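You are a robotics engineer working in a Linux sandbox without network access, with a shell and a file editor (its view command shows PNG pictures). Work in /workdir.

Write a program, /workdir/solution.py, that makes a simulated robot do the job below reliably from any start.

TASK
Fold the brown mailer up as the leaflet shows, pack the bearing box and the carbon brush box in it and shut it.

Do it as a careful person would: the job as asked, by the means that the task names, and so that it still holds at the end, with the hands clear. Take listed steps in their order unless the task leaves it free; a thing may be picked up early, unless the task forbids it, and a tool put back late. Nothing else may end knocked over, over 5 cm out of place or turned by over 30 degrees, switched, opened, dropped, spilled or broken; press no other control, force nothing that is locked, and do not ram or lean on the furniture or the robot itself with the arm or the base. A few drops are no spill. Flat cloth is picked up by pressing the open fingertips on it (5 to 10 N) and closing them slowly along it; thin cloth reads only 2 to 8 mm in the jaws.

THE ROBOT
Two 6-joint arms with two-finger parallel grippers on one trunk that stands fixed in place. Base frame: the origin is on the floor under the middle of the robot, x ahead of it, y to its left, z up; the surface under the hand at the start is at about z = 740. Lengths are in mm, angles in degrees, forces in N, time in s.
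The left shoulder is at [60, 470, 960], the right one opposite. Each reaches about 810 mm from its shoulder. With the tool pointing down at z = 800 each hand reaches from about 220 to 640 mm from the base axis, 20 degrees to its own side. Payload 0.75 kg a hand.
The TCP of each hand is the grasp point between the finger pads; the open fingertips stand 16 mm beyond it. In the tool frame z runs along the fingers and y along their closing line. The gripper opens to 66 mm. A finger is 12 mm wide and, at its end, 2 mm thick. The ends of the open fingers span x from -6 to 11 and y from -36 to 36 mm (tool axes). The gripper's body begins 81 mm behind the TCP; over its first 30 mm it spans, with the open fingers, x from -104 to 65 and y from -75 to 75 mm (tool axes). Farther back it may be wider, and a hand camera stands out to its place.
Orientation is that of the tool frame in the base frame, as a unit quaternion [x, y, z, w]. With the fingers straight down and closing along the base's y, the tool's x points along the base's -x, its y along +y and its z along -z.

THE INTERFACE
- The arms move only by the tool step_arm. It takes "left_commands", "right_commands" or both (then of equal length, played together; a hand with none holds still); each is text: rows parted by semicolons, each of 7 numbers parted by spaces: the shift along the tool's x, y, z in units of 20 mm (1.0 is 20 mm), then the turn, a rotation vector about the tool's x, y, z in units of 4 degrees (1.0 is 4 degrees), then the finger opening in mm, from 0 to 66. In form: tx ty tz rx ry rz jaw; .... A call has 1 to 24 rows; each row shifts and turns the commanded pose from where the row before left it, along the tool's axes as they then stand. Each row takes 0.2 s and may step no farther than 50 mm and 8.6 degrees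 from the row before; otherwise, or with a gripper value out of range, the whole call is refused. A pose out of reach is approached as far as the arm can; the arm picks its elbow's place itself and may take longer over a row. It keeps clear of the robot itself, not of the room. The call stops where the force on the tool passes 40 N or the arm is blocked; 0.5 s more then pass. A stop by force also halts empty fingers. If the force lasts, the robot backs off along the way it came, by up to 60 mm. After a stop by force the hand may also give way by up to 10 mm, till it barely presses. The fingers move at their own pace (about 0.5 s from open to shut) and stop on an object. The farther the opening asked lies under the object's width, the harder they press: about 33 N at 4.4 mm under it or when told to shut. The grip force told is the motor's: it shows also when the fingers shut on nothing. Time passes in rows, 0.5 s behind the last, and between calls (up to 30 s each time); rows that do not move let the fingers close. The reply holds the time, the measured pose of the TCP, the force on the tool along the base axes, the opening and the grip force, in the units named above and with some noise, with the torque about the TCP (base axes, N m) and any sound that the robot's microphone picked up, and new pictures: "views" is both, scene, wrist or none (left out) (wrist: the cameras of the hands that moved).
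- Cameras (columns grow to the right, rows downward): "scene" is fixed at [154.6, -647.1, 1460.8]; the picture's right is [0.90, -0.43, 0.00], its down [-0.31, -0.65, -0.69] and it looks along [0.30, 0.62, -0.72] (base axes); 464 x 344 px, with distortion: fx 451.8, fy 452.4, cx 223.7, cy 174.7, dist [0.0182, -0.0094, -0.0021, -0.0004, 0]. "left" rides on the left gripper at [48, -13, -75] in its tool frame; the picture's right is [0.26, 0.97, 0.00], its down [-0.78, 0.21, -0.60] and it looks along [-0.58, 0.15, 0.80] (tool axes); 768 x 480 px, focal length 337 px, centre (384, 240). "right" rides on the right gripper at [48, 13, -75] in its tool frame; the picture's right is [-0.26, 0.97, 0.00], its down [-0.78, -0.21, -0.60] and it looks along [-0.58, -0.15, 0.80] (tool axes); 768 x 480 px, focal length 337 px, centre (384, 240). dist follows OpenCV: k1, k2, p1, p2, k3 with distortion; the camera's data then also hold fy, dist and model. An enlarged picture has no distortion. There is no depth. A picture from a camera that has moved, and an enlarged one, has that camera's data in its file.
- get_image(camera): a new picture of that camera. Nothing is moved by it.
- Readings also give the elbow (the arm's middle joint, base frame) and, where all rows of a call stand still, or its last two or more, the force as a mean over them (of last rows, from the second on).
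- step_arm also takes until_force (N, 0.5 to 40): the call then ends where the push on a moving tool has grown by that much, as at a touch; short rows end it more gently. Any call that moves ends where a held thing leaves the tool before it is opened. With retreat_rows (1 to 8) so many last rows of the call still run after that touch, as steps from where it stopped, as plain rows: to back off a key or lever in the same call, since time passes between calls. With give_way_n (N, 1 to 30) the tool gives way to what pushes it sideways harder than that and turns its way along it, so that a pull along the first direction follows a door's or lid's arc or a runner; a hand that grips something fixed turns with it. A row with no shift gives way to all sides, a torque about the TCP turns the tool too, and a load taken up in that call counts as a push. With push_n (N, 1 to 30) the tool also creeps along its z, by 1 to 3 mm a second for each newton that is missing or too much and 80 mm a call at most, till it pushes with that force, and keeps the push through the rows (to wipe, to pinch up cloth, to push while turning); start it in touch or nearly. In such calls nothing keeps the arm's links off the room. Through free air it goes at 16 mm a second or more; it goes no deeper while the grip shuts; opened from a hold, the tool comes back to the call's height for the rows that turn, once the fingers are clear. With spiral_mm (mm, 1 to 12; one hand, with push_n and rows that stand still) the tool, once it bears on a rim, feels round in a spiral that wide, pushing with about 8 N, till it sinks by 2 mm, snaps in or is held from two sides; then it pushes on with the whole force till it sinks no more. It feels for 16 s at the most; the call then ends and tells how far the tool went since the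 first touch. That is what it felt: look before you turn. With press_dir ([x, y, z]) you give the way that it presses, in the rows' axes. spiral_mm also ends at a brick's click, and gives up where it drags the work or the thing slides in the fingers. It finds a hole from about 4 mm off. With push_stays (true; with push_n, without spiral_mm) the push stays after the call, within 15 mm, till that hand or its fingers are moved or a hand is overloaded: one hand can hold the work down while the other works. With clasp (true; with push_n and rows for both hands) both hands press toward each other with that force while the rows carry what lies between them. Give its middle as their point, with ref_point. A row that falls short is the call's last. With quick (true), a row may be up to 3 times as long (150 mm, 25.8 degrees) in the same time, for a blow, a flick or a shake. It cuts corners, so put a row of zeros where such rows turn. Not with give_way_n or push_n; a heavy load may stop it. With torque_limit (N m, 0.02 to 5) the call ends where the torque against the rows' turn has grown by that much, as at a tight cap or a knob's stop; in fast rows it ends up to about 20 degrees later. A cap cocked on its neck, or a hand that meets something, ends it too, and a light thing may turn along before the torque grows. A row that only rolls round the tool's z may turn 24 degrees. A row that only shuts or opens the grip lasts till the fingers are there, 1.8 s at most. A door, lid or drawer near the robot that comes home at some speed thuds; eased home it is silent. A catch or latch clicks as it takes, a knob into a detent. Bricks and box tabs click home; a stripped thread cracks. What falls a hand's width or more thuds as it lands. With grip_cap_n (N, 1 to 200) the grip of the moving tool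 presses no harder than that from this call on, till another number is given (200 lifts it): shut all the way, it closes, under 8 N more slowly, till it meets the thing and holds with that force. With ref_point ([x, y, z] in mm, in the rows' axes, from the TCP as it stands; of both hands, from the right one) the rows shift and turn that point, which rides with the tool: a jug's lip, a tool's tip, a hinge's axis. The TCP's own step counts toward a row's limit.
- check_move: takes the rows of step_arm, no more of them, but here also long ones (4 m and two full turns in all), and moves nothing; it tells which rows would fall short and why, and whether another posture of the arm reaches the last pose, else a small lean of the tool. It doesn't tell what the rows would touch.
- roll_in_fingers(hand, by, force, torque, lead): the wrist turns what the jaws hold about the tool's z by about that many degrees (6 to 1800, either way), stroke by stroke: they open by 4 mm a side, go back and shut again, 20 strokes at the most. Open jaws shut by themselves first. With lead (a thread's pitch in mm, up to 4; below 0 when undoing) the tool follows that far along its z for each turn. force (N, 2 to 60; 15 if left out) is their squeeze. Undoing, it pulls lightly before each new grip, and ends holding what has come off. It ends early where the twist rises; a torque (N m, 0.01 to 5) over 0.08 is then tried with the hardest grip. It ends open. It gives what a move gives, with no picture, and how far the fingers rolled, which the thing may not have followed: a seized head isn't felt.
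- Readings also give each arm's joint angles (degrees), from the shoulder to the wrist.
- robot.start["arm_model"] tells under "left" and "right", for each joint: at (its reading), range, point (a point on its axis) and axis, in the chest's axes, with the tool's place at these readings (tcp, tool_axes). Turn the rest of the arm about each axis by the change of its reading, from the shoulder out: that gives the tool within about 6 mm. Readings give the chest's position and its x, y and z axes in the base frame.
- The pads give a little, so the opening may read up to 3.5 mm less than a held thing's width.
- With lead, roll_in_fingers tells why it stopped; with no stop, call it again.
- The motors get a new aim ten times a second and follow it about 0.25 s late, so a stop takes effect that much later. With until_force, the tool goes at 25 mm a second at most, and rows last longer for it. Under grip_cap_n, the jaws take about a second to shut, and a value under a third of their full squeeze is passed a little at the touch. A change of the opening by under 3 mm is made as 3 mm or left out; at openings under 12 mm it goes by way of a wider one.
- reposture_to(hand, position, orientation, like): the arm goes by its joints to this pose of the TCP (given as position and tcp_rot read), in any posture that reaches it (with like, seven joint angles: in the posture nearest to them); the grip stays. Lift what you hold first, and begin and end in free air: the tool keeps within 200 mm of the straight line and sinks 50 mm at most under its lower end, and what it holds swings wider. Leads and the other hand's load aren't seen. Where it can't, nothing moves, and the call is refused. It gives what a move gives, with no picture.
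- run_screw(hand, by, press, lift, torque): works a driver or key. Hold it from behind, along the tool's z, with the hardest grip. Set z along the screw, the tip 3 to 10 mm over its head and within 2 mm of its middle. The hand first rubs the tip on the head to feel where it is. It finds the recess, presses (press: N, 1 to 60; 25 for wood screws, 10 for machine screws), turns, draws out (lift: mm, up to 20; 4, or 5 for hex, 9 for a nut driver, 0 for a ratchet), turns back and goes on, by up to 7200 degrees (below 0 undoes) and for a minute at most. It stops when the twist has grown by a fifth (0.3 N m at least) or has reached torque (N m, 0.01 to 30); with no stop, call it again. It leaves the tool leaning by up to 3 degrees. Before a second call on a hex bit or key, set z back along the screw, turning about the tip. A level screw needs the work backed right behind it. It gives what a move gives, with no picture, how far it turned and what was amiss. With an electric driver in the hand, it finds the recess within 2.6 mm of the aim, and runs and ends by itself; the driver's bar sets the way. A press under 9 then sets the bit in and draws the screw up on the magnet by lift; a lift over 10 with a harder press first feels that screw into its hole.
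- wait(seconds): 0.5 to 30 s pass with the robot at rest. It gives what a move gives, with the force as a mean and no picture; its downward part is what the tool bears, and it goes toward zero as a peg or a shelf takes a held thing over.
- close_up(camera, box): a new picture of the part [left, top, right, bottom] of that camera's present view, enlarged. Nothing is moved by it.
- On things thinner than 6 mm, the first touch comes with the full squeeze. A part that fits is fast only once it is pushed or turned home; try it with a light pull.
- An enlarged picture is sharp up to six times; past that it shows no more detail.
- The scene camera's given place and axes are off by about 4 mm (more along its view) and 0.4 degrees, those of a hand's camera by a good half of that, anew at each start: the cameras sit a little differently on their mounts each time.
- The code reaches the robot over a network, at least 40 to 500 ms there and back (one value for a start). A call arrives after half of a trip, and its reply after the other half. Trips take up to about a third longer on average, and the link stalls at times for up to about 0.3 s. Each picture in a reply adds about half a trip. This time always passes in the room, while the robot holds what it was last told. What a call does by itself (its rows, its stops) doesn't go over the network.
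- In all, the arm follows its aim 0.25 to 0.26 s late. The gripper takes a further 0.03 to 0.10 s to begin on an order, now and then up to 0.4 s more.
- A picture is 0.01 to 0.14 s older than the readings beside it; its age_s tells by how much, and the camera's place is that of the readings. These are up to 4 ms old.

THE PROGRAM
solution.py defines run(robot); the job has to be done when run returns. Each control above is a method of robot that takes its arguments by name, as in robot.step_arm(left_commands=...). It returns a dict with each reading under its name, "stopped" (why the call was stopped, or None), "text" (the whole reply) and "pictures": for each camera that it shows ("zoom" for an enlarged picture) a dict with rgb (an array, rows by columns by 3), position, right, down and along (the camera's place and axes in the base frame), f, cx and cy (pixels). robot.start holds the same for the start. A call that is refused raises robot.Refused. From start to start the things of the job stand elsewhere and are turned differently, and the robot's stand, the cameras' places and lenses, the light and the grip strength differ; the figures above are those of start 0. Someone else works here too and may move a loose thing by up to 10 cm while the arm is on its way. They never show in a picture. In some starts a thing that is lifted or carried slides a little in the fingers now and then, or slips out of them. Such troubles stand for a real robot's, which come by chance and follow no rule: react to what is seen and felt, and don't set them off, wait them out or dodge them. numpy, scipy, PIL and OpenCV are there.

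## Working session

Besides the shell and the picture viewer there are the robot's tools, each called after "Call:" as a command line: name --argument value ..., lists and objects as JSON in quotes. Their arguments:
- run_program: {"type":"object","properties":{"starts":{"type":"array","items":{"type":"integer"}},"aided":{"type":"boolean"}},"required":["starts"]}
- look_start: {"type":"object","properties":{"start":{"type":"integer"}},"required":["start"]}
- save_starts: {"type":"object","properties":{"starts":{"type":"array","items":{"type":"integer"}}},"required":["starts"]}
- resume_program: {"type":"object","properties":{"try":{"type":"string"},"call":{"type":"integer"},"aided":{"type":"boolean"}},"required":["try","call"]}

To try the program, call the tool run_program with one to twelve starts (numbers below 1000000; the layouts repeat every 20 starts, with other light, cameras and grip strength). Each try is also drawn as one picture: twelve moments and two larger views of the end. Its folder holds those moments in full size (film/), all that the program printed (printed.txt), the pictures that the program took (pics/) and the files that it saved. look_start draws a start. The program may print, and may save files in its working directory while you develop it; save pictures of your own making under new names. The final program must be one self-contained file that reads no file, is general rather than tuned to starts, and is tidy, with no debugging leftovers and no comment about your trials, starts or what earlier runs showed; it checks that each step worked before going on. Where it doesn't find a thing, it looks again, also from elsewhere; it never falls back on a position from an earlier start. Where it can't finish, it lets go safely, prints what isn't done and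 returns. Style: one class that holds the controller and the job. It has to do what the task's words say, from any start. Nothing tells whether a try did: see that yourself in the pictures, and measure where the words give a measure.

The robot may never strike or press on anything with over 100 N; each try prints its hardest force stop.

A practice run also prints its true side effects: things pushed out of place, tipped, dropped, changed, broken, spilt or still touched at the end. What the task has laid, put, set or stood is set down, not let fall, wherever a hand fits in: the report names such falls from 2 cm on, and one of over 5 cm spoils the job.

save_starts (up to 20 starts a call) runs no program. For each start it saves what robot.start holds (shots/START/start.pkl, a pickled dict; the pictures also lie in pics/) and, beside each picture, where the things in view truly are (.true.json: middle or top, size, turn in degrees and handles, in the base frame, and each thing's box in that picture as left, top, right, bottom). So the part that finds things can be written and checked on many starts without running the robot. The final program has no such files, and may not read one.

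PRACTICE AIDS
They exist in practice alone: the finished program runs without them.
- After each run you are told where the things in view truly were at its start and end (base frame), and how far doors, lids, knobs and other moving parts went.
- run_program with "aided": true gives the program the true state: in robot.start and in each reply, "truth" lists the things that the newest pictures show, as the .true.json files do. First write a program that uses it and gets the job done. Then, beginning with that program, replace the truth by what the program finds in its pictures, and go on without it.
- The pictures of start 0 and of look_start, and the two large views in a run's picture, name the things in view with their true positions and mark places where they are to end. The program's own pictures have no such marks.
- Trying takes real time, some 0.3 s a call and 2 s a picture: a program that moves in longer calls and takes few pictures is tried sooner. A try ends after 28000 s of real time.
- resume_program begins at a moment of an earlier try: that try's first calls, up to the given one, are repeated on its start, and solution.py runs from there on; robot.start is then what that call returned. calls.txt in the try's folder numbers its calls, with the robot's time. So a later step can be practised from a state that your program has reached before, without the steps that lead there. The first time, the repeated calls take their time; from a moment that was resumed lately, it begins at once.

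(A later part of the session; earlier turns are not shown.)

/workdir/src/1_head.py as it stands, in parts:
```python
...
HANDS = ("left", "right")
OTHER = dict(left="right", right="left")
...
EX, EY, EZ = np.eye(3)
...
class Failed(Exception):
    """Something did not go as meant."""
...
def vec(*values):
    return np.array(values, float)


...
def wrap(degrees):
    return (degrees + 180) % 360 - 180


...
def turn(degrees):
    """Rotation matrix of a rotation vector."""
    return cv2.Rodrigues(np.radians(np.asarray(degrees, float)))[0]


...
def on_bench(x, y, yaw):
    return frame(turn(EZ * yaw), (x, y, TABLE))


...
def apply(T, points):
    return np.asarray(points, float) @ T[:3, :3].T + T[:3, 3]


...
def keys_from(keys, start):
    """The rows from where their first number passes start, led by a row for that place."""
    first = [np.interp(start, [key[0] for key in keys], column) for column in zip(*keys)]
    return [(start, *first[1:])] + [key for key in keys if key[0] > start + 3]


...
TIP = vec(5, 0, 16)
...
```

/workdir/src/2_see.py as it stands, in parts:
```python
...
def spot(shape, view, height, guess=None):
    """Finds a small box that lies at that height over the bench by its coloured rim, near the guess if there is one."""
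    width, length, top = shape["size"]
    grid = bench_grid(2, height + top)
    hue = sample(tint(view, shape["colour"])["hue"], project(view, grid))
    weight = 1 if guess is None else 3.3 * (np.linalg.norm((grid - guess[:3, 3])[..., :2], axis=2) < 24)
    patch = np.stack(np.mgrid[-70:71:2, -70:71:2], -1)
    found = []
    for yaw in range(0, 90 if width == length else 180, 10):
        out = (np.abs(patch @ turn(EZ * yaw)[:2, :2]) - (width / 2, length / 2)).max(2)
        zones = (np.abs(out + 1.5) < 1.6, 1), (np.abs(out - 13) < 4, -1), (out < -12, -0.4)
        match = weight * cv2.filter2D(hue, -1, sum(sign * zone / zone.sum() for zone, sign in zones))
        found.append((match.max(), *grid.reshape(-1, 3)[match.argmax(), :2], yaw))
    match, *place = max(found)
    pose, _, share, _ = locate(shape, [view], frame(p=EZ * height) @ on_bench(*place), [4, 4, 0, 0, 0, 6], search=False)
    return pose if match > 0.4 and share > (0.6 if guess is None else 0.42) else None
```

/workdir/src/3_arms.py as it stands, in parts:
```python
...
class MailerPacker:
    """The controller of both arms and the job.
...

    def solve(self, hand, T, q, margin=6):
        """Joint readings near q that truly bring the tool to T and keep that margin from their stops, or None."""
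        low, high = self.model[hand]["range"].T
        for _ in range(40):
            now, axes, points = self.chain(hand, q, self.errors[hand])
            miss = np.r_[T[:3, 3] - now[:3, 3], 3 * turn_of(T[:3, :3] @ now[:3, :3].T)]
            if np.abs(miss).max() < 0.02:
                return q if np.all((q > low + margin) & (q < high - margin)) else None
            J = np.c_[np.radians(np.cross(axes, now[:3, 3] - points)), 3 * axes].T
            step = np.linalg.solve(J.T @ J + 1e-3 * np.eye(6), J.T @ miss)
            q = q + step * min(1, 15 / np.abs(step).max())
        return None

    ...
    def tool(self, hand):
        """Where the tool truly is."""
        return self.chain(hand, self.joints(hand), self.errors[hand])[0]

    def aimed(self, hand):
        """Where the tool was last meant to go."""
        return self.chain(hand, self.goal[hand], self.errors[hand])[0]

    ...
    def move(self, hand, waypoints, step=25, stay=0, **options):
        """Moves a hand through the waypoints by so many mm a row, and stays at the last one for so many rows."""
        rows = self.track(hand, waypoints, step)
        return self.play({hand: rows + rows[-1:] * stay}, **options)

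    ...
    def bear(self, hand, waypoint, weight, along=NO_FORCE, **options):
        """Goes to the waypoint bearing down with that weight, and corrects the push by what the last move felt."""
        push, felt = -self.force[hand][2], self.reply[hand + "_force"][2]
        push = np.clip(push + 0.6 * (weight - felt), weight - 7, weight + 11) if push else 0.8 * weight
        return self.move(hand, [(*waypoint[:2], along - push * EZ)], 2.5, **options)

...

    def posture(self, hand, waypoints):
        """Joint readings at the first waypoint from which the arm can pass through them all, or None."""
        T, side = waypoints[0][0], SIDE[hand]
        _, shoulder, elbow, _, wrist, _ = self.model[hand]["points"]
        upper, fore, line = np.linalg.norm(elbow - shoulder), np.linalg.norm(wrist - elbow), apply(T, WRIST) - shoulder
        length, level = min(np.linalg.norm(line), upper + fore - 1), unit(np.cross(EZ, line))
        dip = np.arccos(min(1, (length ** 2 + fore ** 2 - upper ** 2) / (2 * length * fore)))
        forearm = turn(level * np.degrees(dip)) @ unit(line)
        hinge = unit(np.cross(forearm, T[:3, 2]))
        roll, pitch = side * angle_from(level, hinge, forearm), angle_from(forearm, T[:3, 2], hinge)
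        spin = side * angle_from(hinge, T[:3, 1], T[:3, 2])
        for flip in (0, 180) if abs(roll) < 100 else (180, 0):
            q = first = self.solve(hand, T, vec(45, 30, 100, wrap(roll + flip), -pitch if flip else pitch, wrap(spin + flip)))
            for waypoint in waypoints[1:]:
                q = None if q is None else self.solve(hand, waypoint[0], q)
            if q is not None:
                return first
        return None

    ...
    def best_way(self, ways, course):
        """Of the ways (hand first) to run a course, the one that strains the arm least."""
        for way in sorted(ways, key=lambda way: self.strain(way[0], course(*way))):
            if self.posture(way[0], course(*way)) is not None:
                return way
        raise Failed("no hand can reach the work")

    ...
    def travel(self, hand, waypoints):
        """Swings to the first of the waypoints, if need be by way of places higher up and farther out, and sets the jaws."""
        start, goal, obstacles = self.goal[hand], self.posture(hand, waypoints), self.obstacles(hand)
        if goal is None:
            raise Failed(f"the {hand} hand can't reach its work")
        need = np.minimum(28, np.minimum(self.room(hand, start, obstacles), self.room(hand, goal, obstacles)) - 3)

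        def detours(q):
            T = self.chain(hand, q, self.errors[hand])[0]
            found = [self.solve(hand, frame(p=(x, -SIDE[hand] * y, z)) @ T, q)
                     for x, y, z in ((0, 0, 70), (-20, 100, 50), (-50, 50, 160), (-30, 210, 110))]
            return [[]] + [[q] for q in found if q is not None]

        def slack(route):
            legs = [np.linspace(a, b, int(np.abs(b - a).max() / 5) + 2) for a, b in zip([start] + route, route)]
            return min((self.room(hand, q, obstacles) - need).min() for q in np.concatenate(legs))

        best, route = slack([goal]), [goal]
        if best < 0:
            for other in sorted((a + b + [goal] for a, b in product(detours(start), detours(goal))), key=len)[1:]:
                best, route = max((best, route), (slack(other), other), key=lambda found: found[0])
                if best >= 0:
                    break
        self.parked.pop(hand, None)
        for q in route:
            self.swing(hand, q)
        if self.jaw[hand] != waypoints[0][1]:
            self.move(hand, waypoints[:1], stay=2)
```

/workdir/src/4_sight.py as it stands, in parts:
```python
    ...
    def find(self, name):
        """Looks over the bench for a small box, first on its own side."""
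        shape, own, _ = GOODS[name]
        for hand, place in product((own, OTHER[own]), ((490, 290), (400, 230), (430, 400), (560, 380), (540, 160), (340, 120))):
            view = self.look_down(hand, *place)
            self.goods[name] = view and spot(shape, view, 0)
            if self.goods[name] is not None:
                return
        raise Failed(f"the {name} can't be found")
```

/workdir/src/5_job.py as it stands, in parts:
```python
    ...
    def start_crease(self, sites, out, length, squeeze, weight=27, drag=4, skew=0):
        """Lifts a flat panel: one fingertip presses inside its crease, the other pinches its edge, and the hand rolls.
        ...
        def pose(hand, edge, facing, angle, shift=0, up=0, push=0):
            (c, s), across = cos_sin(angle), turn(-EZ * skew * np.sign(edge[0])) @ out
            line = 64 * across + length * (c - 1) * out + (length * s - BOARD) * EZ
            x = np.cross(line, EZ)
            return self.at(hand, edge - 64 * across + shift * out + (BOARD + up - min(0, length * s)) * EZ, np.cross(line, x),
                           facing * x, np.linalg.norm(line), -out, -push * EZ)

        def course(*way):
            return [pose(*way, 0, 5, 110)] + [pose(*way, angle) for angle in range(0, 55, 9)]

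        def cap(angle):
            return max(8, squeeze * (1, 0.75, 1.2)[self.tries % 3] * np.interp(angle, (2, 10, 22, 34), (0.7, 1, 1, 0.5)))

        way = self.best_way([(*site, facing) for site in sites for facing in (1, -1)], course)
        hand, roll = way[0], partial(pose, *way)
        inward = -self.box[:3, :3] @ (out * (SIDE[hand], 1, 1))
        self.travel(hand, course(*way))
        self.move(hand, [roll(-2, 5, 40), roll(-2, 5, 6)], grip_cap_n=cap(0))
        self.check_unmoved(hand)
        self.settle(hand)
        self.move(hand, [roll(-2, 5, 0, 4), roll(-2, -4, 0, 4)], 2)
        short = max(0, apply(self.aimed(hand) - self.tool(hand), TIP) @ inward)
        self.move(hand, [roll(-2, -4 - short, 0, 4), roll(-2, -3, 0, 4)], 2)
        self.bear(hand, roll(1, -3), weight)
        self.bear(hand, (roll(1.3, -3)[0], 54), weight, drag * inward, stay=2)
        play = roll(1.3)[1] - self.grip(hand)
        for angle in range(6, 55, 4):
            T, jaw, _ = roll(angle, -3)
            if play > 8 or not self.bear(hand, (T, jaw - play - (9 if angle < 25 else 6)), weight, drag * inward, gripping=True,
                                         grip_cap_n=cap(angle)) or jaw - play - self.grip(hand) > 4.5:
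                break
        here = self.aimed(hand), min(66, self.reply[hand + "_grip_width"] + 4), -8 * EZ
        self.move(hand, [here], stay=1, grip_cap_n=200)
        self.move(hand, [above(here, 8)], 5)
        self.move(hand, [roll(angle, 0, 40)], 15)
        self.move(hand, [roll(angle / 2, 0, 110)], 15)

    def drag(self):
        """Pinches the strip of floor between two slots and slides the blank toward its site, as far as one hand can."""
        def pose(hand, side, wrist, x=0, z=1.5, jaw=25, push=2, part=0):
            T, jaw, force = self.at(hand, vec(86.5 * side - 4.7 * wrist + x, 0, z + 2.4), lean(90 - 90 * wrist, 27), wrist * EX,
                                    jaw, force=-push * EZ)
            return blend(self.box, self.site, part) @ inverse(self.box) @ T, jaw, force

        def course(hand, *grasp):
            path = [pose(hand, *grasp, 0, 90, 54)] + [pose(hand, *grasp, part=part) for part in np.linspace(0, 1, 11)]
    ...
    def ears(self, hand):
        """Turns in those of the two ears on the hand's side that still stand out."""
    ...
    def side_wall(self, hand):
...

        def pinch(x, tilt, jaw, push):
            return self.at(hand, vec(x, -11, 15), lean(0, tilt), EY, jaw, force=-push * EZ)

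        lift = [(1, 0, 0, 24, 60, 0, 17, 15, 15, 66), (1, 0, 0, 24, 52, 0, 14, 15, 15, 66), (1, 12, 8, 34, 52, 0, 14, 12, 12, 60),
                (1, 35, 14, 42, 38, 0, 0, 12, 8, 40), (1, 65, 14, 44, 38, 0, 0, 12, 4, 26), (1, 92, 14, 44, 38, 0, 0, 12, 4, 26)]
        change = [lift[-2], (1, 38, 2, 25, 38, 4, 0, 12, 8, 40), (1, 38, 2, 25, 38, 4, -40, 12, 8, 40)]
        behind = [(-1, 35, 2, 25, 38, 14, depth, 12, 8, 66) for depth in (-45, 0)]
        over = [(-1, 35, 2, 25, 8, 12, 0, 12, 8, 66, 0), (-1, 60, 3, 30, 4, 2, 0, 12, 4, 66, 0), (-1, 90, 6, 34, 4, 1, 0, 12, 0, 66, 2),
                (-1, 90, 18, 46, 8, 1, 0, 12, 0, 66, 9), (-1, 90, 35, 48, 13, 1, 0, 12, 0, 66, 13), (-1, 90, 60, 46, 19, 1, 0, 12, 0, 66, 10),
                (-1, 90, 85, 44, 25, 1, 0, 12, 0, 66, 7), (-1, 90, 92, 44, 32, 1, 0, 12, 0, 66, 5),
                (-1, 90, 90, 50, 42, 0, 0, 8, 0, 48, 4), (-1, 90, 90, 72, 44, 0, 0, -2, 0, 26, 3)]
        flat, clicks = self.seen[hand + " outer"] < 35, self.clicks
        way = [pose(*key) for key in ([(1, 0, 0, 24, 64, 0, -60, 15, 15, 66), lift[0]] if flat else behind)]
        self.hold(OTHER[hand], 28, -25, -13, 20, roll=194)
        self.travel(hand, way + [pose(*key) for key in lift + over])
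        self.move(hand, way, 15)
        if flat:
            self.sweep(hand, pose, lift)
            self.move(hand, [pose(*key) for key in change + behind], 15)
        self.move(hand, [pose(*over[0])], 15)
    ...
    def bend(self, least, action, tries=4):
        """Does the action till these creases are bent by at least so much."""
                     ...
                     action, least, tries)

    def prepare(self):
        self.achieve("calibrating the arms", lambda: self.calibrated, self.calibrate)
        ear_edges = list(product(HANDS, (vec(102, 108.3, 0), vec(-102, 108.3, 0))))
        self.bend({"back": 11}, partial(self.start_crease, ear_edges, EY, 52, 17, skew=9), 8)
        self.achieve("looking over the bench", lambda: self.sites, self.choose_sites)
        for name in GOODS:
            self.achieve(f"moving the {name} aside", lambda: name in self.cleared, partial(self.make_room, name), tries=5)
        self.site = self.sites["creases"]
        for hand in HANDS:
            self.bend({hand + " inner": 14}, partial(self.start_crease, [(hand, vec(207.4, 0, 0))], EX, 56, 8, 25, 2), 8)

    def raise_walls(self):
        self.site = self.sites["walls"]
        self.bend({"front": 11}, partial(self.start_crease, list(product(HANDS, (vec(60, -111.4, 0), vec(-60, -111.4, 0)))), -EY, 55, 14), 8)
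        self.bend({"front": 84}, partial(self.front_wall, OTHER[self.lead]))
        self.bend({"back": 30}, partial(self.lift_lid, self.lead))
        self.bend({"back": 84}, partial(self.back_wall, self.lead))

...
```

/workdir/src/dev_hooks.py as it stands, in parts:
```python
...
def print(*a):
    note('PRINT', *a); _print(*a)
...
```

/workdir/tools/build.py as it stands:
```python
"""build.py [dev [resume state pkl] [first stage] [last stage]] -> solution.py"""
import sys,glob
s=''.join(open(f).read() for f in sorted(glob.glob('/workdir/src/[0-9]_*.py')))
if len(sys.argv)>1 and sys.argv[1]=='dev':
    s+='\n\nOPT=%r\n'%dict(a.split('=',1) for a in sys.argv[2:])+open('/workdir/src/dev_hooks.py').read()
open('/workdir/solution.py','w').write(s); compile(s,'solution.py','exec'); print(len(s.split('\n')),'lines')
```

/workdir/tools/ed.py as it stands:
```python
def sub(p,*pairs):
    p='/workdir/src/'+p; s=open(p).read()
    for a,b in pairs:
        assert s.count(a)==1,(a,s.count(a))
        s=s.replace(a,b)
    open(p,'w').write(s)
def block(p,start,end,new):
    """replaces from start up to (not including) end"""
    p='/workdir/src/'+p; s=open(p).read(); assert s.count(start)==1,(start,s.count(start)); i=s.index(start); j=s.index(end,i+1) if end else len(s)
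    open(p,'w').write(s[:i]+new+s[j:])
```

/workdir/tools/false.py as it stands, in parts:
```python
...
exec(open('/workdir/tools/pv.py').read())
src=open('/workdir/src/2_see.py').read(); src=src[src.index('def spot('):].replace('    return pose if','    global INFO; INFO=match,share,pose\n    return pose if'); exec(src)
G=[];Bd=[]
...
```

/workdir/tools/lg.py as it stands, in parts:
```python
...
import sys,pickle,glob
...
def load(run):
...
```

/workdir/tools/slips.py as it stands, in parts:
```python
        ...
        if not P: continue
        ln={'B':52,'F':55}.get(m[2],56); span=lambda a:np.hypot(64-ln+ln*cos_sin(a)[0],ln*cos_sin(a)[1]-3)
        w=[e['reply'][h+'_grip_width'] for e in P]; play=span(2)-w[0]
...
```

View /workdir/view/m.png

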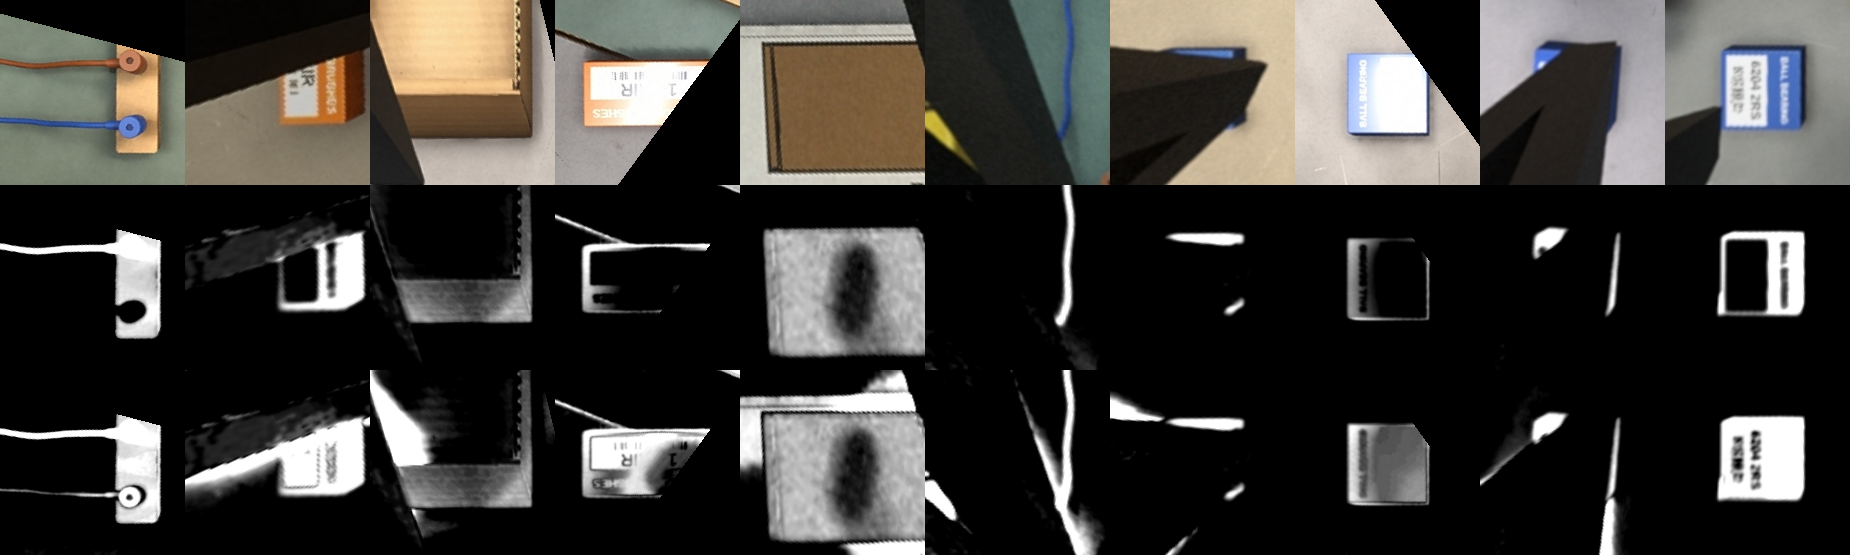

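```bash
cd /workdir; cat > /tmp/e.py <<'EOF'
exec(open('/workdir/tools/ed.py').read())
sub('2_see.py',
 ('''    weight = 1 if guess is None else 3.3 * (np.linalg.norm((grid - guess[:3, 3])[..., :2], axis=2) < 24)''',
  '''    allowed = guess is None or np.linalg.norm((grid - guess[:3, 3])[..., :2], axis=2) < 24'''),
 ('match = weight * cv2','match = allowed * cv2'),
 ('''    return pose if match > 0.4 and share > (0.6 if guess is None else 0.42) else None''',
  '''    return pose if (match > 0.3 and match + share > 1.1 if guess is None else match > 0.12 and share > 0.42) else None'''))
sub('4_sight.py',
 ('''        for hand, place in product((own, OTHER[own]), ((490, 290), (400, 230), (430, 400), (560, 380), (540, 160), (340, 120))):''',
  '''        places = np.roll([(490, 290), (400, 230), (430, 400), (560, 380), (540, 160), (340, 120)], -(self.tries % 3), 0)
        for hand, place in product((own, OTHER[own]), places):'''))
EOF
python3 /tmp/e.py; (OMP_NUM_THREADS=1 timeout 560 python3 tools/spots.py 075 > /tmp/f1.txt 2>&1 & OMP_NUM_THREADS=1 timeout 560 python3 tools/spots.py 070 > /tmp/f2.txt 2>&1; wait); cat /tmp/f1.txt /tmp/f2.txt | cut -c1-110 | tail -40
cat > /tmp/p.py <<'EOF'
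import pickle,sys
exec(''.join(open(f'/workdir/src/{f}.py').read() for f in ('1_head','2_see','3_arms','4_sight','5_job')))
s=MailerPacker.__new__(MailerPacker); s.__dict__.update(pickle.load(open('/workdir/runs/075_start39/state/587.pkl','rb')))
print(s.model['left']['range'].T, s.lead)
hand='left'; pose=partial(s.behind_lid,hand)
keys = keys_from([(33, 108, 78, 27, 75, 0, 0), (55, 110, 66, 30, 80, 0, 1), (75, 88, 56, 30, 76, 2, 2), (100, 70, 46, 30, 62, 3, 3),(122, 60, 34, 22, 48, 3, 4), (137, 52, 26, 10, 38, 3, 6), (151, 47, 24, 0, 30, 1, 12)],33)
way = [pose(*keys[0][:2], x, *keys[0][3:5]) for x in (170, keys[0][2])]+[pose(*k) for k in keys]
solve=s.solve
def sv(h,T,q,margin=6):
    r=solve(h,T,q,-100); print(None if r is None else r.round()); return solve(h,T,q,margin)
s.solve=sv; print(s.posture(hand,way))
EOF
python3 /tmp/p.py
```

```text
075_start31/my/0270_left bear 0 374 [-1.11  1.97  4.2 ]
075_start32/my/0881_right bear 3 417 None
075_start35/my/0178_left bear 0 328 None
075_start35/my/0761_left carb 3 482 None
90 cases 4 bad; rms [1.23 1.5  0.96]
070_start2/my/0768_left carb 3 477 None
070_start4/my/0248_left bear 0 217 None
070_start4/my/0819_left carb 3 474 None
070_start7/my/0642_right carb 0 227 None
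070_start7/my/0662_left carb 3 475 None
64 cases 5 bad; rms [1.47 1.54 1.05]
[[-175. -104.    2. -175. -105. -175.]
 [ 175.   70.  178.  175.  126.  175.]] left
[   5.   59.   73.   68.   89. -133.]
[  15.   65.   61.   73.   84. -125.]
[   5.   60.   73. -112.  -89.   47.]
[  15.   65.   61. -107.  -84.   55.]
None
```

```bash
cd /workdir; cat >> /tmp/p.py <<'EOF'
s.solve=solve
for lead,sg in (('left',1),('right',-1)):
  hand=lead; pose=partial(s.behind_lid,hand)
  for dx,dy,dyaw in ((0,0,0),(0,16,0),(0,-16,0),(9,0,0),(-9,0,0),(0,0,4),(0,0,-4),(0,16,-4),(0,16,4)):
    s.box=on_bench(388+dx,(30+dy)*sg,(12+dyaw)*sg-90); way = [pose(*keys[0][:2], x, *keys[0][3:5]) for x in (170, keys[0][2])]+[pose(*k) for k in keys]
    q=vec(5,59,73,68,89,-133); Q=[]
    for w in way: q=solve(hand,w[0],q,-100); Q.append(q)
    print(lead,dx,dy,dyaw,np.array(Q)[:,1].round())
EOF
python3 /tmp/p.py | tail -18
```

```text
left 0 0 0 [57. 62. 62. 59. 53. 46. 39. 37. 37.]
left 0 16 0 [57. 62. 62. 59. 53. 45. 38. 35. 36.]
left 0 -16 0 [57. 63. 63. 60. 54. 47. 41. 38. 39.]
left 9 0 0 [58. 64. 64. 61. 55. 47. 40. 38. 38.]
left -9 0 0 [56. 61. 61. 58. 52. 45. 38. 36. 36.]
left 0 0 4 [53. 59. 59. 56. 50. 43. 38. 36. 36.]
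left 0 0 -4 [61. 67. 67. 64. 56. 48. 41. 38. 38.]
left 0 16 -4 [61. 66. 66. 63. 56. 47. 40. 37. 36.]
left 0 16 4 [53. 58. 58. 55. 50. 42. 36. 34. 35.]
right 0 0 0 [57. 63. 63. 59. 53. 46. 39. 37. 37.]
right 0 16 0 [57. 62. 62. 59. 53. 45. 38. 35. 35.]
right 0 -16 0 [57. 63. 63. 60. 54. 47. 40. 38. 38.]
right 9 0 0 [59. 64. 64. 61. 55. 47. 40. 38. 38.]
right -9 0 0 [56. 61. 61. 58. 52. 45. 38. 36. 36.]
right 0 0 4 [53. 59. 59. 56. 50. 43. 38. 36. 36.]
right 0 0 -4 [62. 67. 67. 64. 57. 48. 41. 38. 38.]
right 0 16 -4 [61. 67. 67. 63. 56. 47. 40. 37. 36.]
right 0 16 4 [53. 58. 58. 55. 50. 42. 36. 34. 35.]
```

```bash
cd /workdir; cat exp/sw.py; cat tools/sw.py
```

```text
dx,dz=eval(OPT.get('off','0,0'))
at0=s.at
def at(hand,*a,**k):
    T,j,f=at0(hand,*a,**k)
    if hand=='left' and j>=48 and len(a)>4 and a[4] is not None and a[4][0]<0: T=frame(p=s.box[:3,:3]@vec(-dx,0,dz))@T
    return T,j,f
type(s).at=staticmethod(at)
class Enough(Exception): pass
sw0=s.sweep
def sweep(hand,pose,keys,step=10):
    if len(keys[0])==11 and len(keys)>4:
        for a,b in zip(keys,keys[1:]):
            for x,y in ((a,(np.array(a)+b)/2),((np.array(a)+b)/2,b)) if 0<b[10]-a[10] and b[10]>5 else ((a,b),):
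                MailerPacker.sweep(s,hand,pose,[x,y],step); s.peek(fmt(np.array(y)[[1,2,3,4,10]]))
        if OPT.get('short'): raise Enough
    else: sw0(hand,pose,keys,step)
type(s).sweep=staticmethod(sweep)
try: s.attempt(partial(s.side_wall,'left'),['left outer','left top','left inner'])
except Enough: pass
"""sw.py RUNFOLDER... : side wall, the pushing finger's path about the top crease (X 93.2, z 56.6), per call"""
import sys
sys.path.insert(0,'/workdir/tools')
from lg import *
for run in sys.argv[1:]:
    L=load(run); out=[]; on=False; last=None
    for e in L:
        if e['op']!='side_wall' or e['name']!='step_arm': continue
        for h in HANDS:
            if h+'_commands' in e['args'] and e['jaw'][h]>=47 and e['force'][h].any() and e['tool'][h][2,3]<830:
                B=inverse(e['box']); m=vec(SIDE[h],1,1); T=B@e['tool'][h]; r=e['reply']
                P=[m*apply(T,TIP+EY*s*e['jaw'][h]/2) for s in(1,-1)]; p=min(P,key=lambda p:p[0])-(93.2,0,56.6)
                if last is None or e['n']-last>5: out.append(f"\n {run} {h[0]} {e['n']}:")
                last=e['n']; F=m*(B[:3,:3]@r[h+'_force']); er=m*(B[:3,:3]@apply(e['tool'][h]-e['aimed'][h],TIP))
                out.append(f" {f(p[::2])}e{f(er[::2])}F{f(F[::2])}")
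    print(''.join(out[:int(9)]),end='')
print()
```

```bash
cd /workdir; cat > /tmp/e.py <<'EOF'
exec(open('/workdir/tools/ed.py').read())
block('5_job.py','        over = [(-1, 35, 2, 25, 8, 12','        flat, clicks =','''        over = [(-1, 35, 2, 25, 7, 14, 0, 12, 8, 66, 0), (-1, 60, 3, 30, 2, 3, 0, 12, 4, 66, 0), (-1, 90, 6, 34, 2, 0.5, 0, 12, 0, 66, 2),
                (-1, 90, 18, 46, 6, 0, 0, 12, 0, 66, 9), (-1, 90, 35, 48, 11.5, -1, 0, 12, 0, 66, 13), (-1, 90, 60, 46, 18, -1, 0, 12, 0, 66, 10),
                (-1, 90, 85, 44, 25, -1, 0, 12, 0, 66, 7), (-1, 90, 92, 44, 32, 0, 0, 12, 0, 66, 5),
                (-1, 90, 90, 50, 42, 0, 0, 8, 0, 48, 4), (-1, 90, 90, 72, 44, 0, 0, -2, 0, 26, 3)]
''')
sub('3_arms.py',
 ('''    def posture(self, hand, waypoints):''','''    def posture(self, hand, waypoints, margin=6):'''),
 ('''-pitch if flip else pitch, wrap(spin + flip)))''','''-pitch if flip else pitch, wrap(spin + flip)), margin)'''),
 ('''self.solve(hand, waypoint[0], q)
''','''self.solve(hand, waypoint[0], q, margin)
'''),
 ('''    def solve(self, hand, T, q, margin=6):''','''    def solve(self, hand, T, q, margin=6):'''),
 ('''        if goal is None:
            raise Failed(f"the {hand} hand can't reach its work")''','''        goal = self.posture(hand, waypoints, 2.5) if goal is None else goal
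        if goal is None:
            raise Failed(f"the {hand} hand can't reach its work")'''))
sub('5_job.py',
 ('''        self.move(hand, [roll(-2, 5, 0, 4), roll(-2, -4, 0, 4)], 2)
        short = max(0, apply(self.aimed(hand) - self.tool(hand), TIP) @ inward)
        self.move(hand, [roll(-2, -4 - short, 0, 4), roll(-2, -3, 0, 4)], 2)
        self.bear(hand, roll(1, -3), weight)
        self.bear(hand, (roll(1.3, -3)[0], 54), weight, drag * inward, stay=2)
''','''        self.move(hand, [roll(-2, 5, 0, 4), roll(-2, -3, 0, 4)], 2)
        shift = -3 - max(0, short())
        self.move(hand, [roll(-2, shift, 0, 4)], 2)
        shift = min(-2, shift + short())
        self.move(hand, [roll(0, shift, 0, 4)], 2)
        self.bear(hand, roll(1, shift), weight)
        self.bear(hand, (roll(1.3, shift)[0], 54), weight, drag * inward, stay=2)
'''),
 ('''            T, jaw, _ = roll(angle, -3)''','''            T, jaw, _ = roll(angle, shift)'''),
 ('''        way = self.best_way([(*site, facing) for site in sites''','''        def short():
            return apply(self.aimed(hand) - self.tool(hand), TIP) @ inward

        way = self.best_way([(*site, facing) for site in sites'''),
 ('''        ear_edges = list(product(HANDS, (vec(102, 108.3, 0), vec(-102, 108.3, 0))))
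        self.bend({"back": 11}, partial(self.start_crease, ear_edges, EY, 52, 17, skew=9), 8)''',
  '''        self.bend({"back": 11}, partial(self.start_wall, EY), 8)'''),
 ('''        self.bend({"front": 11}, partial(self.start_crease, list(product(HANDS, (vec(60, -111.4, 0), vec(-60, -111.4, 0)))), -EY, 55, 14), 8)''',
  '''        self.bend({"front": 11}, partial(self.start_wall, -EY), 8)'''),
 ('''    def drag(self):''','''    def start_wall(self, out):
        """Starts the crease of the wall that lies in that direction, by one of its ears."""
        self.start_crease([(hand, 108.3 * out + 102 * side * EX) for hand, side in product(HANDS, (1, -1))], out, 52, 17, skew=9)

    def drag(self):'''),
 ('''turn(-EZ * skew * np.sign(edge[0])) @ out''','''turn(-EZ * skew * np.sign(edge[0] * edge[1])) @ out'''))
EOF
python3 /tmp/e.py; sed -i 's/start_crease (\\w+)/start_(?:crease|wall) (\\w+)/' tools/slips.py tools/creases.py; sed -i "s/{'B':52,'F':55}/{'B':52,'F':52}/" tools/slips.py; cat tools/dry2.py | head -70
```

```text
"""dry2.py layouts... : runs src with a fake robot that does as told and renders plain pictures"""
import sys,glob,pickle,time,json,os
sys.path[:0]=['/workdir/tools']
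exec(''.join(open(f).read() for f in sorted(glob.glob('/workdir/src/[0-9]_*.py'))))
from scipy.spatial import cKDTree
np.set_printoptions(suppress=True,precision=1,linewidth=200)
def truth(s):
    T={}
    for f in glob.glob(f'/workdir/shots/{s}/pics/*.true.json'):
        j=json.load(open(f))
        for t in (j if isinstance(j,list) else j.get('things',j)): T[t['name']]=t
    return T
DENSE=np.array([(x,y,z) for b in BLOCKS[1:] for x in np.linspace(*b[:2],6) for y in np.linspace(*b[2:4],7) for z in np.linspace(*b[4:],5)]+[(5,0,16),(5,0,0)])
class Fake:
    class Refused(Exception): pass
    def __init__(s,n):
        s.start=pickle.load(open(f'/workdir/shots/{n}/start.pkl','rb')); T=truth(n); t=T['brown mailer']; s.rng=np.random.default_rng(n)
        s.box=on_bench(*t['centre'][:2],t['yaw']); s.angles={}; s.t=0; s.calls=0; s.pics=0
        s.goods={k:on_bench(*T[k]['centre'][:2],T[k]['yaw']+90) for k in GOODS}
        s.err={h:ARM_SPREAD*s.rng.normal(size=20)*.7 for h in HANDS}; s.held=None; s.shorts=[340,430,240,240,440,330,285,365,440,330,240,380,440,285,245,335,350,440,450,340][n]
    def reply(s):
        c=s.c; r=dict(stopped=None,text=''); s.calls+=1
        for h in HANDS:
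            T=c.chain(h,c.goal[h])[0]; j=c.jaw[h]
            w=j+4 if j>20 and j<66 else j
            if j==25: w=34
            if j==0 and s.held: w=GOODS[s.held][0]['size'][0]
            r.update({h+'_position':T[:3,3],h+'_tcp_rot':to_quaternion(T[:3,:3]),h+'_joint angles':np.insert(c.goal[h],2,0),h+'_force':-c.force[h],h+'_grip_width':w,h+'_finger_force':8})
        return r
    def step_arm(s,**a):
        for h in HANDS:
            if h+'_commands' in a:
                R=np.array([r.split() for r in a[h+'_commands'].split(';')],float); assert len(R)<=24 and np.linalg.norm(R[:,:3],axis=1).max()<2.5 and np.linalg.norm(R[:,3:6],axis=1).max()<2.15 and 0<=R[:,6].min() and R[:,6].max()<=66,R
        s.t+=.2*len(R)+.8; return s.reply()
    def reposture_to(s,**a): json.dumps(a); s.t+=3.5; return s.reply()
    def wait(s,seconds): s.t+=seconds+.3; return s.reply()
    def get_image(s,camera):
        s.pics+=1; s.t+=.4; c=s.c; v=dict(f=337,cx=384,cy=240,eye=c.eye(camera,c.goal[camera],s.err[camera]),rgb=np.full((480,768,3),140,np.float32))
        def put(shape,F,col):
            m=cv2.resize(shadow(v,shape,F,2).astype(np.float32),(768,480),interpolation=cv2.INTER_AREA)[...,None]; v['rgb']=v['rgb']*(1-m)+m*np.float32(col)
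        put(small_box(270,300,10,''),on_bench(430,s.shorts+150,0)[None],(70,90,130)); put(small_box(500,300,.1,''),on_bench(450,s.shorts-730-150,0)[None],(90,125,100))
        put(MAILER,s.box@np.array(list(fold(s.angles).values())),(170,140,105))
        for k,T in s.goods.items():
            w,l,h=GOODS[k][0]['size']; put(GOODS[k][0],T[None],(50,80,170) if k[0]=='b' else (220,120,50)); put(small_box(w-14,l-14,.1,''),(T@frame(p=h*EZ))[None],(200,200,200))
        return dict(stopped=None,text='',pictures={camera:dict(f=337,cx=384,cy=240,rgb=v['rgb'].astype(np.uint8))})
POSES=[]
class Dry(MailerPacker):
    worst={}; quiet=False; spent=0
    def arm(s,h):
        T,_,J=s.chain(h,s.goal[h],s.errors[h]); f=unit(J[4]-J[2]); a=unit(np.cross(f,EZ)); b=np.cross(f,a)
        return np.r_[apply(T,DENSE),[J[4]-f*t+38*(a*np.cos(k)+b*np.sin(k)) for t in range(0,240,30) for k in np.arange(0,6.28,.78)]]
    def order(s,h,q,f):
        t=time.process_time(); w=s.worst
        w['q5']=min(w.get('q5',99),abs(q[4])); w['strain']=max(w.get('strain',-99),s.strain(h,[(s.chain(h,q,s.errors[h])[0],)])); s.spent+=time.process_time()-t
        return super().order(h,q,f)
    def call(s,name,**a):
        t=time.process_time(); w=s.worst
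        if name!='get_image': w['apart']=min(w.get('apart',999),cKDTree(s.arm('left')).query(s.arm('right'))[0].min())
        if name=='step_arm':
            for h in HANDS:
                if h+'_commands' in a and s.aimed(h)[2,3]<900: POSES.append((s.op,h,s.goal[h]))
        r=super().call(name,**a); s.spent+=time.process_time()-t; return r
    def swing(s,h,q):
        t=time.process_time(); ob=s.obstacles(h); m=np.min([s.room(h,v,ob) for v in np.linspace(s.goal[h],q,12)[1:-1]],0); s.worst['swing']=min(s.worst.get('swing',99),m[1:].min()); s.spent+=time.process_time()-t
        super().swing(h,q)
    def carry(s,name,target):
        s.robot.held=name; super().carry(name,target); s.robot.held=None; s.robot.goods[name]=s.to_true(target); s.note+=f' {name[:4]}->{np.array(place_of(target)).round()}'
    def to_true(s,T): return on_bench(*place_of(s.W@T))@frame(p=EZ*(T[2,3]-TABLE))
    def calibrate(s):
        super().calibrate(); s.W=s.robot.box@inverse(s.box)
```

```bash
cd /workdir; sed -n 70,120p tools/dry2.py | cut -c1-260
```

```text
        super().calibrate(); s.W=s.robot.box@inverse(s.box)
    def look(s,worked=()):
        ears={n:a for n,a in s.angles.items() if 'ear' in n}; super().look(worked); s.angles.update(ears); s.seen.update(ears)
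    def choose_sites(s): super().choose_sites(); s.note=s.lead
    def lock_side(s,h): super().lock_side(h); s.clicks+=2
    def attempt(s,action,worked=()):
        s.op=getattr(action,'func',action).__name__; s.worst.clear(); s.note=''; t0=s.robot.t
        def act():
            action()
            if s.op=='start_crease': s.robot.angles.update({n:23 for n in worked})
            else: s.robot.angles.update({n:a for n,a in s.angles.items() if a!=s.seen[n]})
            if s.op in('drag','shift'): s.robot.box=s.to_true(s.box)
        super().attempt(act,worked)
        bad={n:round(a-s.robot.angles.get(n,0)) for n,a in s.angles.items() if abs(a-s.robot.angles.get(n,0))>4}
        w={k:int(v) for k,v in s.worst.items()}
        if not s.quiet or w.get('q5',99)<10 or w.get('strain',0)>12 or w.get('apart',99)<(2 if s.op=='side_wall' else 14) or w.get('swing',99)<10 or bad or s.note or s.op=='drag':
            print(f' {s.op} {list(worked)[:1]} {s.robot.t-t0:.0f}s',w,np.array(place_of(s.box)).round(),bad or '',s.note)
if __name__=='__main__':
    for n in sys.argv[1:]:
        r=Fake(int(n)); c=r.c=Dry(r); c.spent=0; c.quiet=len(sys.argv)>2; t=time.process_time(); print('layout',n,np.array(place_of(r.box)).round()); c.run()
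        print(f' sim {r.t:.0f}s calls {r.calls} pics {r.pics} cpu {time.process_time()-t-c.spent:.0f}')
    pickle.dump(POSES,open('/tmp/poses.pkl','wb'))
```

```bash
cd /workdir; sed -i "s/w=j+4 if j>20/w=j+7.5 if j>20/; s/if s.op=='start_crease': s.robot/if s.op in('start_crease','start_wall'): s.robot/" tools/dry2.py; (OMP_NUM_THREADS=1 timeout 560 python3 tools/dry2.py 0 1 5 9 13 > /tmp/f1.txt 2>&1 & OMP_NUM_THREADS=1 timeout 560 python3 tools/dry2.py 2 3 6 17 18 > /tmp/f2.txt 2>&1; wait); cat /tmp/f1.txt /tmp/f2.txt | grep -E "layout|start_|Trouble|Stopped|folded|Error|line" | cut -c1-150
```

```text
layout 0 [357. -37. -59.]
The mailer is folded, packed and shut.
layout 1 [ 355.   30. -120.]
The mailer is folded, packed and shut.
layout 5 [391. -26. -36.]
 start_wall ['back'] 47s {'swing': 99, 'q5': 44, 'strain': 19, 'apart': 170} [392. -23. -36.]  
The mailer is folded, packed and shut.
layout 9 [353. -64. -18.]
 start_wall ['back'] 48s {'swing': 67, 'q5': 15, 'strain': 37, 'apart': 52} [353. -63. -18.]  
The mailer is folded, packed and shut.
layout 13 [ 361. -115.   -3.]
The mailer is folded, packed and shut.
layout 2 [ 340. -144. -105.]
The mailer is folded, packed and shut.
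layout 3 [ 400. -139.  -92.]
The mailer is folded, packed and shut.
layout 6 [355. -75.   0.]
The mailer is folded, packed and shut.
layout 17 [345.  23. -87.]
The mailer is folded, packed and shut.
layout 18 [348. 139. -93.]
The mailer is folded, packed and shut.
```

```bash
cd /workdir
python3 tools/build.py dev
```

```text
1522 lines
```

Call:
run_program --starts '[30,31,33,34,36,37,38,39,1,8,5,9]' --aided true

```text
start 30: the program ran to its end; ended at 1784 s after 1240 calls; force stops 0; side effects: none; picture: runs/084_start30/film.png
truly, at the start (base frame, mm): brown mailer middle [342.0, -133.0, 741.0], turned -92.0 degrees; bearing box middle [445.0, 123.0, 749.0], turned -57.0 degrees; brown mailer inside top [346.0, -133.0, 743.0], turned -92.0 degrees; carbon brush box middle [337.0, -419.0, 748.0], turned -52.0 degrees; brown plug middle [386.0, -568.0, 770.0], turned -90.0 degrees; green plug middle [348.0, -568.0, 770.0], turned -90.0 degrees; blue plug middle [424.0, -568.0, 770.0], turned -90.0 degrees; black plug middle [310.0, -568.0, 770.0], turned -90.0 degrees; brown mailer left front ear middle [262.0, -16.0, 741.0], turned to -0.0 degrees (shut 90.0, open 0.0); brown mailer left outer wall middle [345.0, -12.0, 741.0], turned to -0.0 degrees (shut 90.0, open 0.0); brown mailer left wall top middle [346.0, 19.0, 741.0], turned to 0.0 degrees (shut 90.0, open 0.0); brown mailer left inner wall middle [347.0, 49.0, 741.0], turned to 0.0 degrees (shut 90.0, open 0.0); brown mailer front wall middle [258.0, -131.0, 741.0], turned to 0.0 degrees (shut 90.0, open 0.0); brown mailer right inner wall middle [337.0, -315.0, 741.0], turned to 0.0 degrees (shut 90.0, open 0.0); brown mailer left back ear middle [428.0, -21.0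, 741.0], turned to 0.0 degrees (shut 90.0, open 0.0); brown mailer right wall top middle [338.0, -285.0, 741.0], turned to 0.0 degrees (shut 90.0, open 0.0)
truly, at the end (base frame, mm): brown mailer middle [428.0, 13.0, 741.0], turned -69.0 degrees; bearing box middle [410.0, 39.0, 752.0], turned 22.0 degrees; brown mailer inside top [432.0, 14.0, 743.0], turned -69.0 degrees; carbon brush box middle [441.0, -25.0, 751.0], turned -160.0 degrees; brown mailer left lid wing middle [396.0, 89.0, 813.0], turned to 87.7 degrees (shut 90.0, open 0.0); brown mailer left wall top middle [395.0, 97.0, 796.0], turned to 91.0 degrees (shut 90.0, open 0.0); folded work shorts middle [412.0, 387.0, 764.0], turned -89.0 degrees; brown mailer left outer wall middle [394.0, 100.0, 769.0], turned to 89.5 degrees (shut 90.0, open 0.0); brown mailer tuck flap middle [376.0, -7.0, 850.0], turned to 61.4 degrees (shut 90.0, open 0.0); brown mailer right lid wing middle [456.0, -65.0, 813.0], turned to 88.1 degrees (shut 90.0, open 0.0); folded work shorts middle [403.0, 382.0, 748.0], turned -91.0 degrees; brown mailer right wall top middle [461.0, -71.0, 796.0], turned to 92.6 degrees (shut 90.0, open 0.0); brown mailer lid middle [438.0, 17.0, 829.0], turned to 53.3 degrees (shut 90.0, open 0.0); brown mailer right outer wall middle [462.0, -74.0, 769.0], turned to 89.5 degrees (shut 90.0, open 0.0); brown mailer front wall middle [375.0, -8.0, 769.0], turned to 90.4 degrees (shut 90.0, open 0.0); brown mailer back wall middle [480.0, 33.0, 769.0], turned to 91.0 degrees (shut 90.0, open 0.0)
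truly, parts that move: brown mailer left front ear turns from 90 (shut) to 0 (open) degrees: -0 at the start, -25.8 to 155.7 on the way, 89.5 at the end; brown mailer left outer wall turns from 90 (shut) to 0 (open) degrees: -0 at the start, -6.2 to 90.9 on the way, 89.5 at the end; brown mailer left wall top turns from 90 (shut) to 0 (open) degrees: 0 at the start, 0 to 97.4 on the way, 91 at the end; brown mailer left inner wall turns from 90 (shut) to 0 (open) degrees: 0 at the start, 0 to 112.9 on the way, 88.2 at the end; brown mailer front wall turns from 90 (shut) to 0 (open) degrees: 0 at the start, 0 to 145.6 on the way, 90.4 at the end; brown mailer right inner wall turns from 90 (shut) to 0 (open) degrees: 0 at the start, 0 to 108.5 on the way, 86.6 at the end; brown mailer left back ear turns from 90 (shut) to 0 (open) degrees: 0 at the start, -27.4 to 150.9 on the way, 89.5 at the end; brown mailer right wall top turns from 90 (shut) to 0 (open) degrees: 0 at the start, 0 to 98.2 on the way, 92.6 at the end
Trouble: the mailer has been moved
Trouble: the mailer has been moved
Trouble: the mailer has been moved
Trouble: the mailer has been moved
Trouble: the mailer has been moved
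Trouble: the right hand can't reach its work
Trouble: the mailer has been moved
Trouble: the mailer has been moved
Trouble: the mailer has been moved
Trouble: the mailer has been moved
Trouble: the mailer has been moved
Trouble: the right hand can't reach its work
Trouble: the mailer has been moved
Trouble: the mailer has been moved
Trouble: the mailer has been moved
Trouble: the mailer has been moved
Trouble: the mailer has been moved
Trouble: the right hand can't reach its work
Stopped, as bending the lid and the tuck didn't work. Not done: shutting the lid.

start 31: the program ran to its end; ended at 1620 s after 1022 calls; force stops 0; side effects: none; picture: runs/084_start31/film.png
truly, at the start (base frame, mm): brown mailer middle [352.0, -30.0, 741.0], turned -73.0 degrees; bearing box middle [464.0, 250.0, 749.0], turned 117.0 degrees; brown mailer inside top [355.0, -29.0, 743.0], turned -73.0 degrees; carbon brush box middle [446.0, -288.0, 748.0], turned 40.0 degrees; brown mailer left outer wall middle [316.0, 85.0, 741.0], turned to -0.0 degrees (shut 90.0, open 0.0); brown mailer left wall top middle [306.0, 115.0, 741.0], turned to 0.0 degrees (shut 90.0, open 0.0); brown mailer left back ear middle [396.0, 104.0, 741.0], turned to 0.0 degrees (shut 90.0, open 0.0); brown mailer left inner wall middle [297.0, 144.0, 741.0], turned to 0.0 degrees (shut 90.0, open 0.0); brown mailer left front ear middle [238.0, 55.0, 741.0], turned to -0.0 degrees (shut 90.0, open 0.0); brown mailer back wall middle [432.0, -5.0, 741.0], turned to -0.0 degrees (shut 90.0, open 0.0); brown mailer left lid wing middle [481.0, 117.0, 741.0], turned to 0.0 degrees (shut 90.0, open 0.0); brown mailer front wall middle [272.0, -55.0, 741.0], turned to 0.0 degrees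 (shut 90.0, open 0.0); brown mailer lid middle [511.0, 20.0, 741.0], turned to -0.0 degrees (shut 90.0, open 0.0); brown mailer right front ear middle [307.0, -164.0, 741.0], turned to -0.0 degrees (shut 90.0, open 0.0); brown mailer right back ear middle [465.0, -115.0, 741.0], turned to 0.0 degrees (shut 90.0, open 0.0); brown mailer right outer wall middle [388.0, -146.0, 741.0], turned to -0.0 degrees (shut 90.0, open 0.0)
truly, at the end (base frame, mm): brown mailer right wall top middle [376.0, -106.0, 796.0], turned to 93.3 degrees (shut 90.0, open 0.0); brown mailer left wall top middle [376.0, 75.0, 797.0], turned to 82.8 degrees (shut 90.0, open 0.0); brown mailer right outer wall middle [376.0, -109.0, 769.0], turned to 89.5 degrees (shut 90.0, open 0.0); brown mailer left outer wall middle [376.0, 78.0, 769.0], turned to 89.5 degrees (shut 90.0, open 0.0); brown mailer right lid wing middle [377.0, -98.0, 774.0], turned to 89.2 degrees (shut 90.0, open 0.0); brown mailer left lid wing middle [377.0, 67.0, 774.0], turned to 88.9 degrees (shut 90.0, open 0.0); brown mailer left inner wall middle [376.0, 71.0, 770.0], turned to 96.4 degrees (shut 90.0, open 0.0); brown mailer right inner wall middle [376.0, -102.0, 769.0], turned to 85.9 degrees (shut 90.0, open 0.0); green plug middle [348.0, -468.0, 770.0], turned -90.0 degrees; black plug middle [310.0, -468.0, 770.0], turned -90.0 degrees; brown plug middle [386.0, -468.0, 770.0], turned -90.0 degrees; blue plug middle [424.0, -468.0, 770.0], turned -90.0 degrees; brown mailer lid middle [377.0, -16.0, 794.0], turned to 91.5 degrees (shut 90.0, open 0.0); brown mailer front wall middle [319.0, -16.0, 769.0], turned to 89.3 degrees (shut 90.0, open 0.0); brown mailer tuck flap middle [323.0, -16.0, 768.0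], turned to 88.0 degrees (shut 90.0, open 0.0); brown mailer back wall middle [432.0, -16.0, 769.0], turned to 90.9 degrees (shut 90.0, open 0.0)
truly, parts that move: brown mailer left outer wall turns from 90 (shut) to 0 (open) degrees: -0 at the start, -1.9 to 90.7 on the way, 89.5 at the end; brown mailer left wall top turns from 90 (shut) to 0 (open) degrees: 0 at the start, 0 to 95.9 on the way, 82.8 at the end; brown mailer left back ear turns from 90 (shut) to 0 (open) degrees: 0 at the start, -32.9 to 144.4 on the way, 89.5 at the end; brown mailer left inner wall turns from 90 (shut) to 0 (open) degrees: 0 at the start, 0 to 108.7 on the way, 96.4 at the end; brown mailer left front ear turns from 90 (shut) to 0 (open) degrees: -0 at the start, -28.7 to 158.2 on the way, 89.5 at the end; brown mailer back wall turns from 90 (shut) to 0 (open) degrees: -0 at the start, -0 to 149.6 on the way, 90.9 at the end; brown mailer left lid wing turns from 90 (shut) to 0 (open) degrees: 0 at the start, -2 to 151.7 on the way, 88.9 at the end; brown mailer front wall turns from 90 (shut) to 0 (open) degrees: 0 at the start, 0 to 147.2 on the way, 89.3 at the end
The mailer is folded, packed and shut.

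start 33: the program ran to its end; ended at 1514 s after 994 calls; force stops 4, the hardest at 40 N; side effects: none; picture: runs/084_start33/film.png
truly, at the start (base frame, mm): brown mailer middle [361.0, -115.0, 741.0], turned -3.0 degrees; bearing box middle [454.0, 205.0, 749.0], turned 38.0 degrees; brown mailer inside top [362.0, -111.0, 743.0], turned -3.0 degrees; carbon brush box middle [432.0, -329.0, 748.0], turned -31.0 degrees; brown mailer lid middle [370.0, 51.0, 741.0], turned to -0.0 degrees (shut 90.0, open 0.0); brown mailer tuck flap middle [374.0, 130.0, 741.0], turned to -0.0 degrees (shut 90.0, open 0.0); brown mailer left lid wing middle [268.0, 58.0, 741.0], turned to 0.0 degrees (shut 90.0, open 0.0); brown mailer back wall middle [366.0, -31.0, 741.0], turned to -0.0 degrees (shut 90.0, open 0.0); brown mailer right lid wing middle [472.0, 47.0, 741.0], turned to 0.0 degrees (shut 90.0, open 0.0); brown mailer left back ear middle [251.0, -26.0, 741.0], turned to 0.0 degrees (shut 90.0, open 0.0); brown mailer right back ear middle [480.0, -38.0, 741.0], turned to 0.0 degrees (shut 90.0, open 0.0); brown mailer front wall middle [357.0, -198.0, 741.0], turned to 0.0 degrees (shut 90.0, open 0.0); brown mailer left outer wall middle [241.0, -108.0, 741.0], turned to -0.0 degrees (shut 90.0, open 0.0); brown mailer left front ear middle [242.0, -191.0, 741.0], turned to -0.0 degrees (shut 90.0, open 0.0); brown mailer left wall top middle [210.0, -107.0, 741.0], turned to -0.0 degrees (shut 90.0, open 0.0); brown mailer right outer wall middle [482.0, -121.0, 741.0], turned to -0.0 degrees (shut 90.0, open 0.0)
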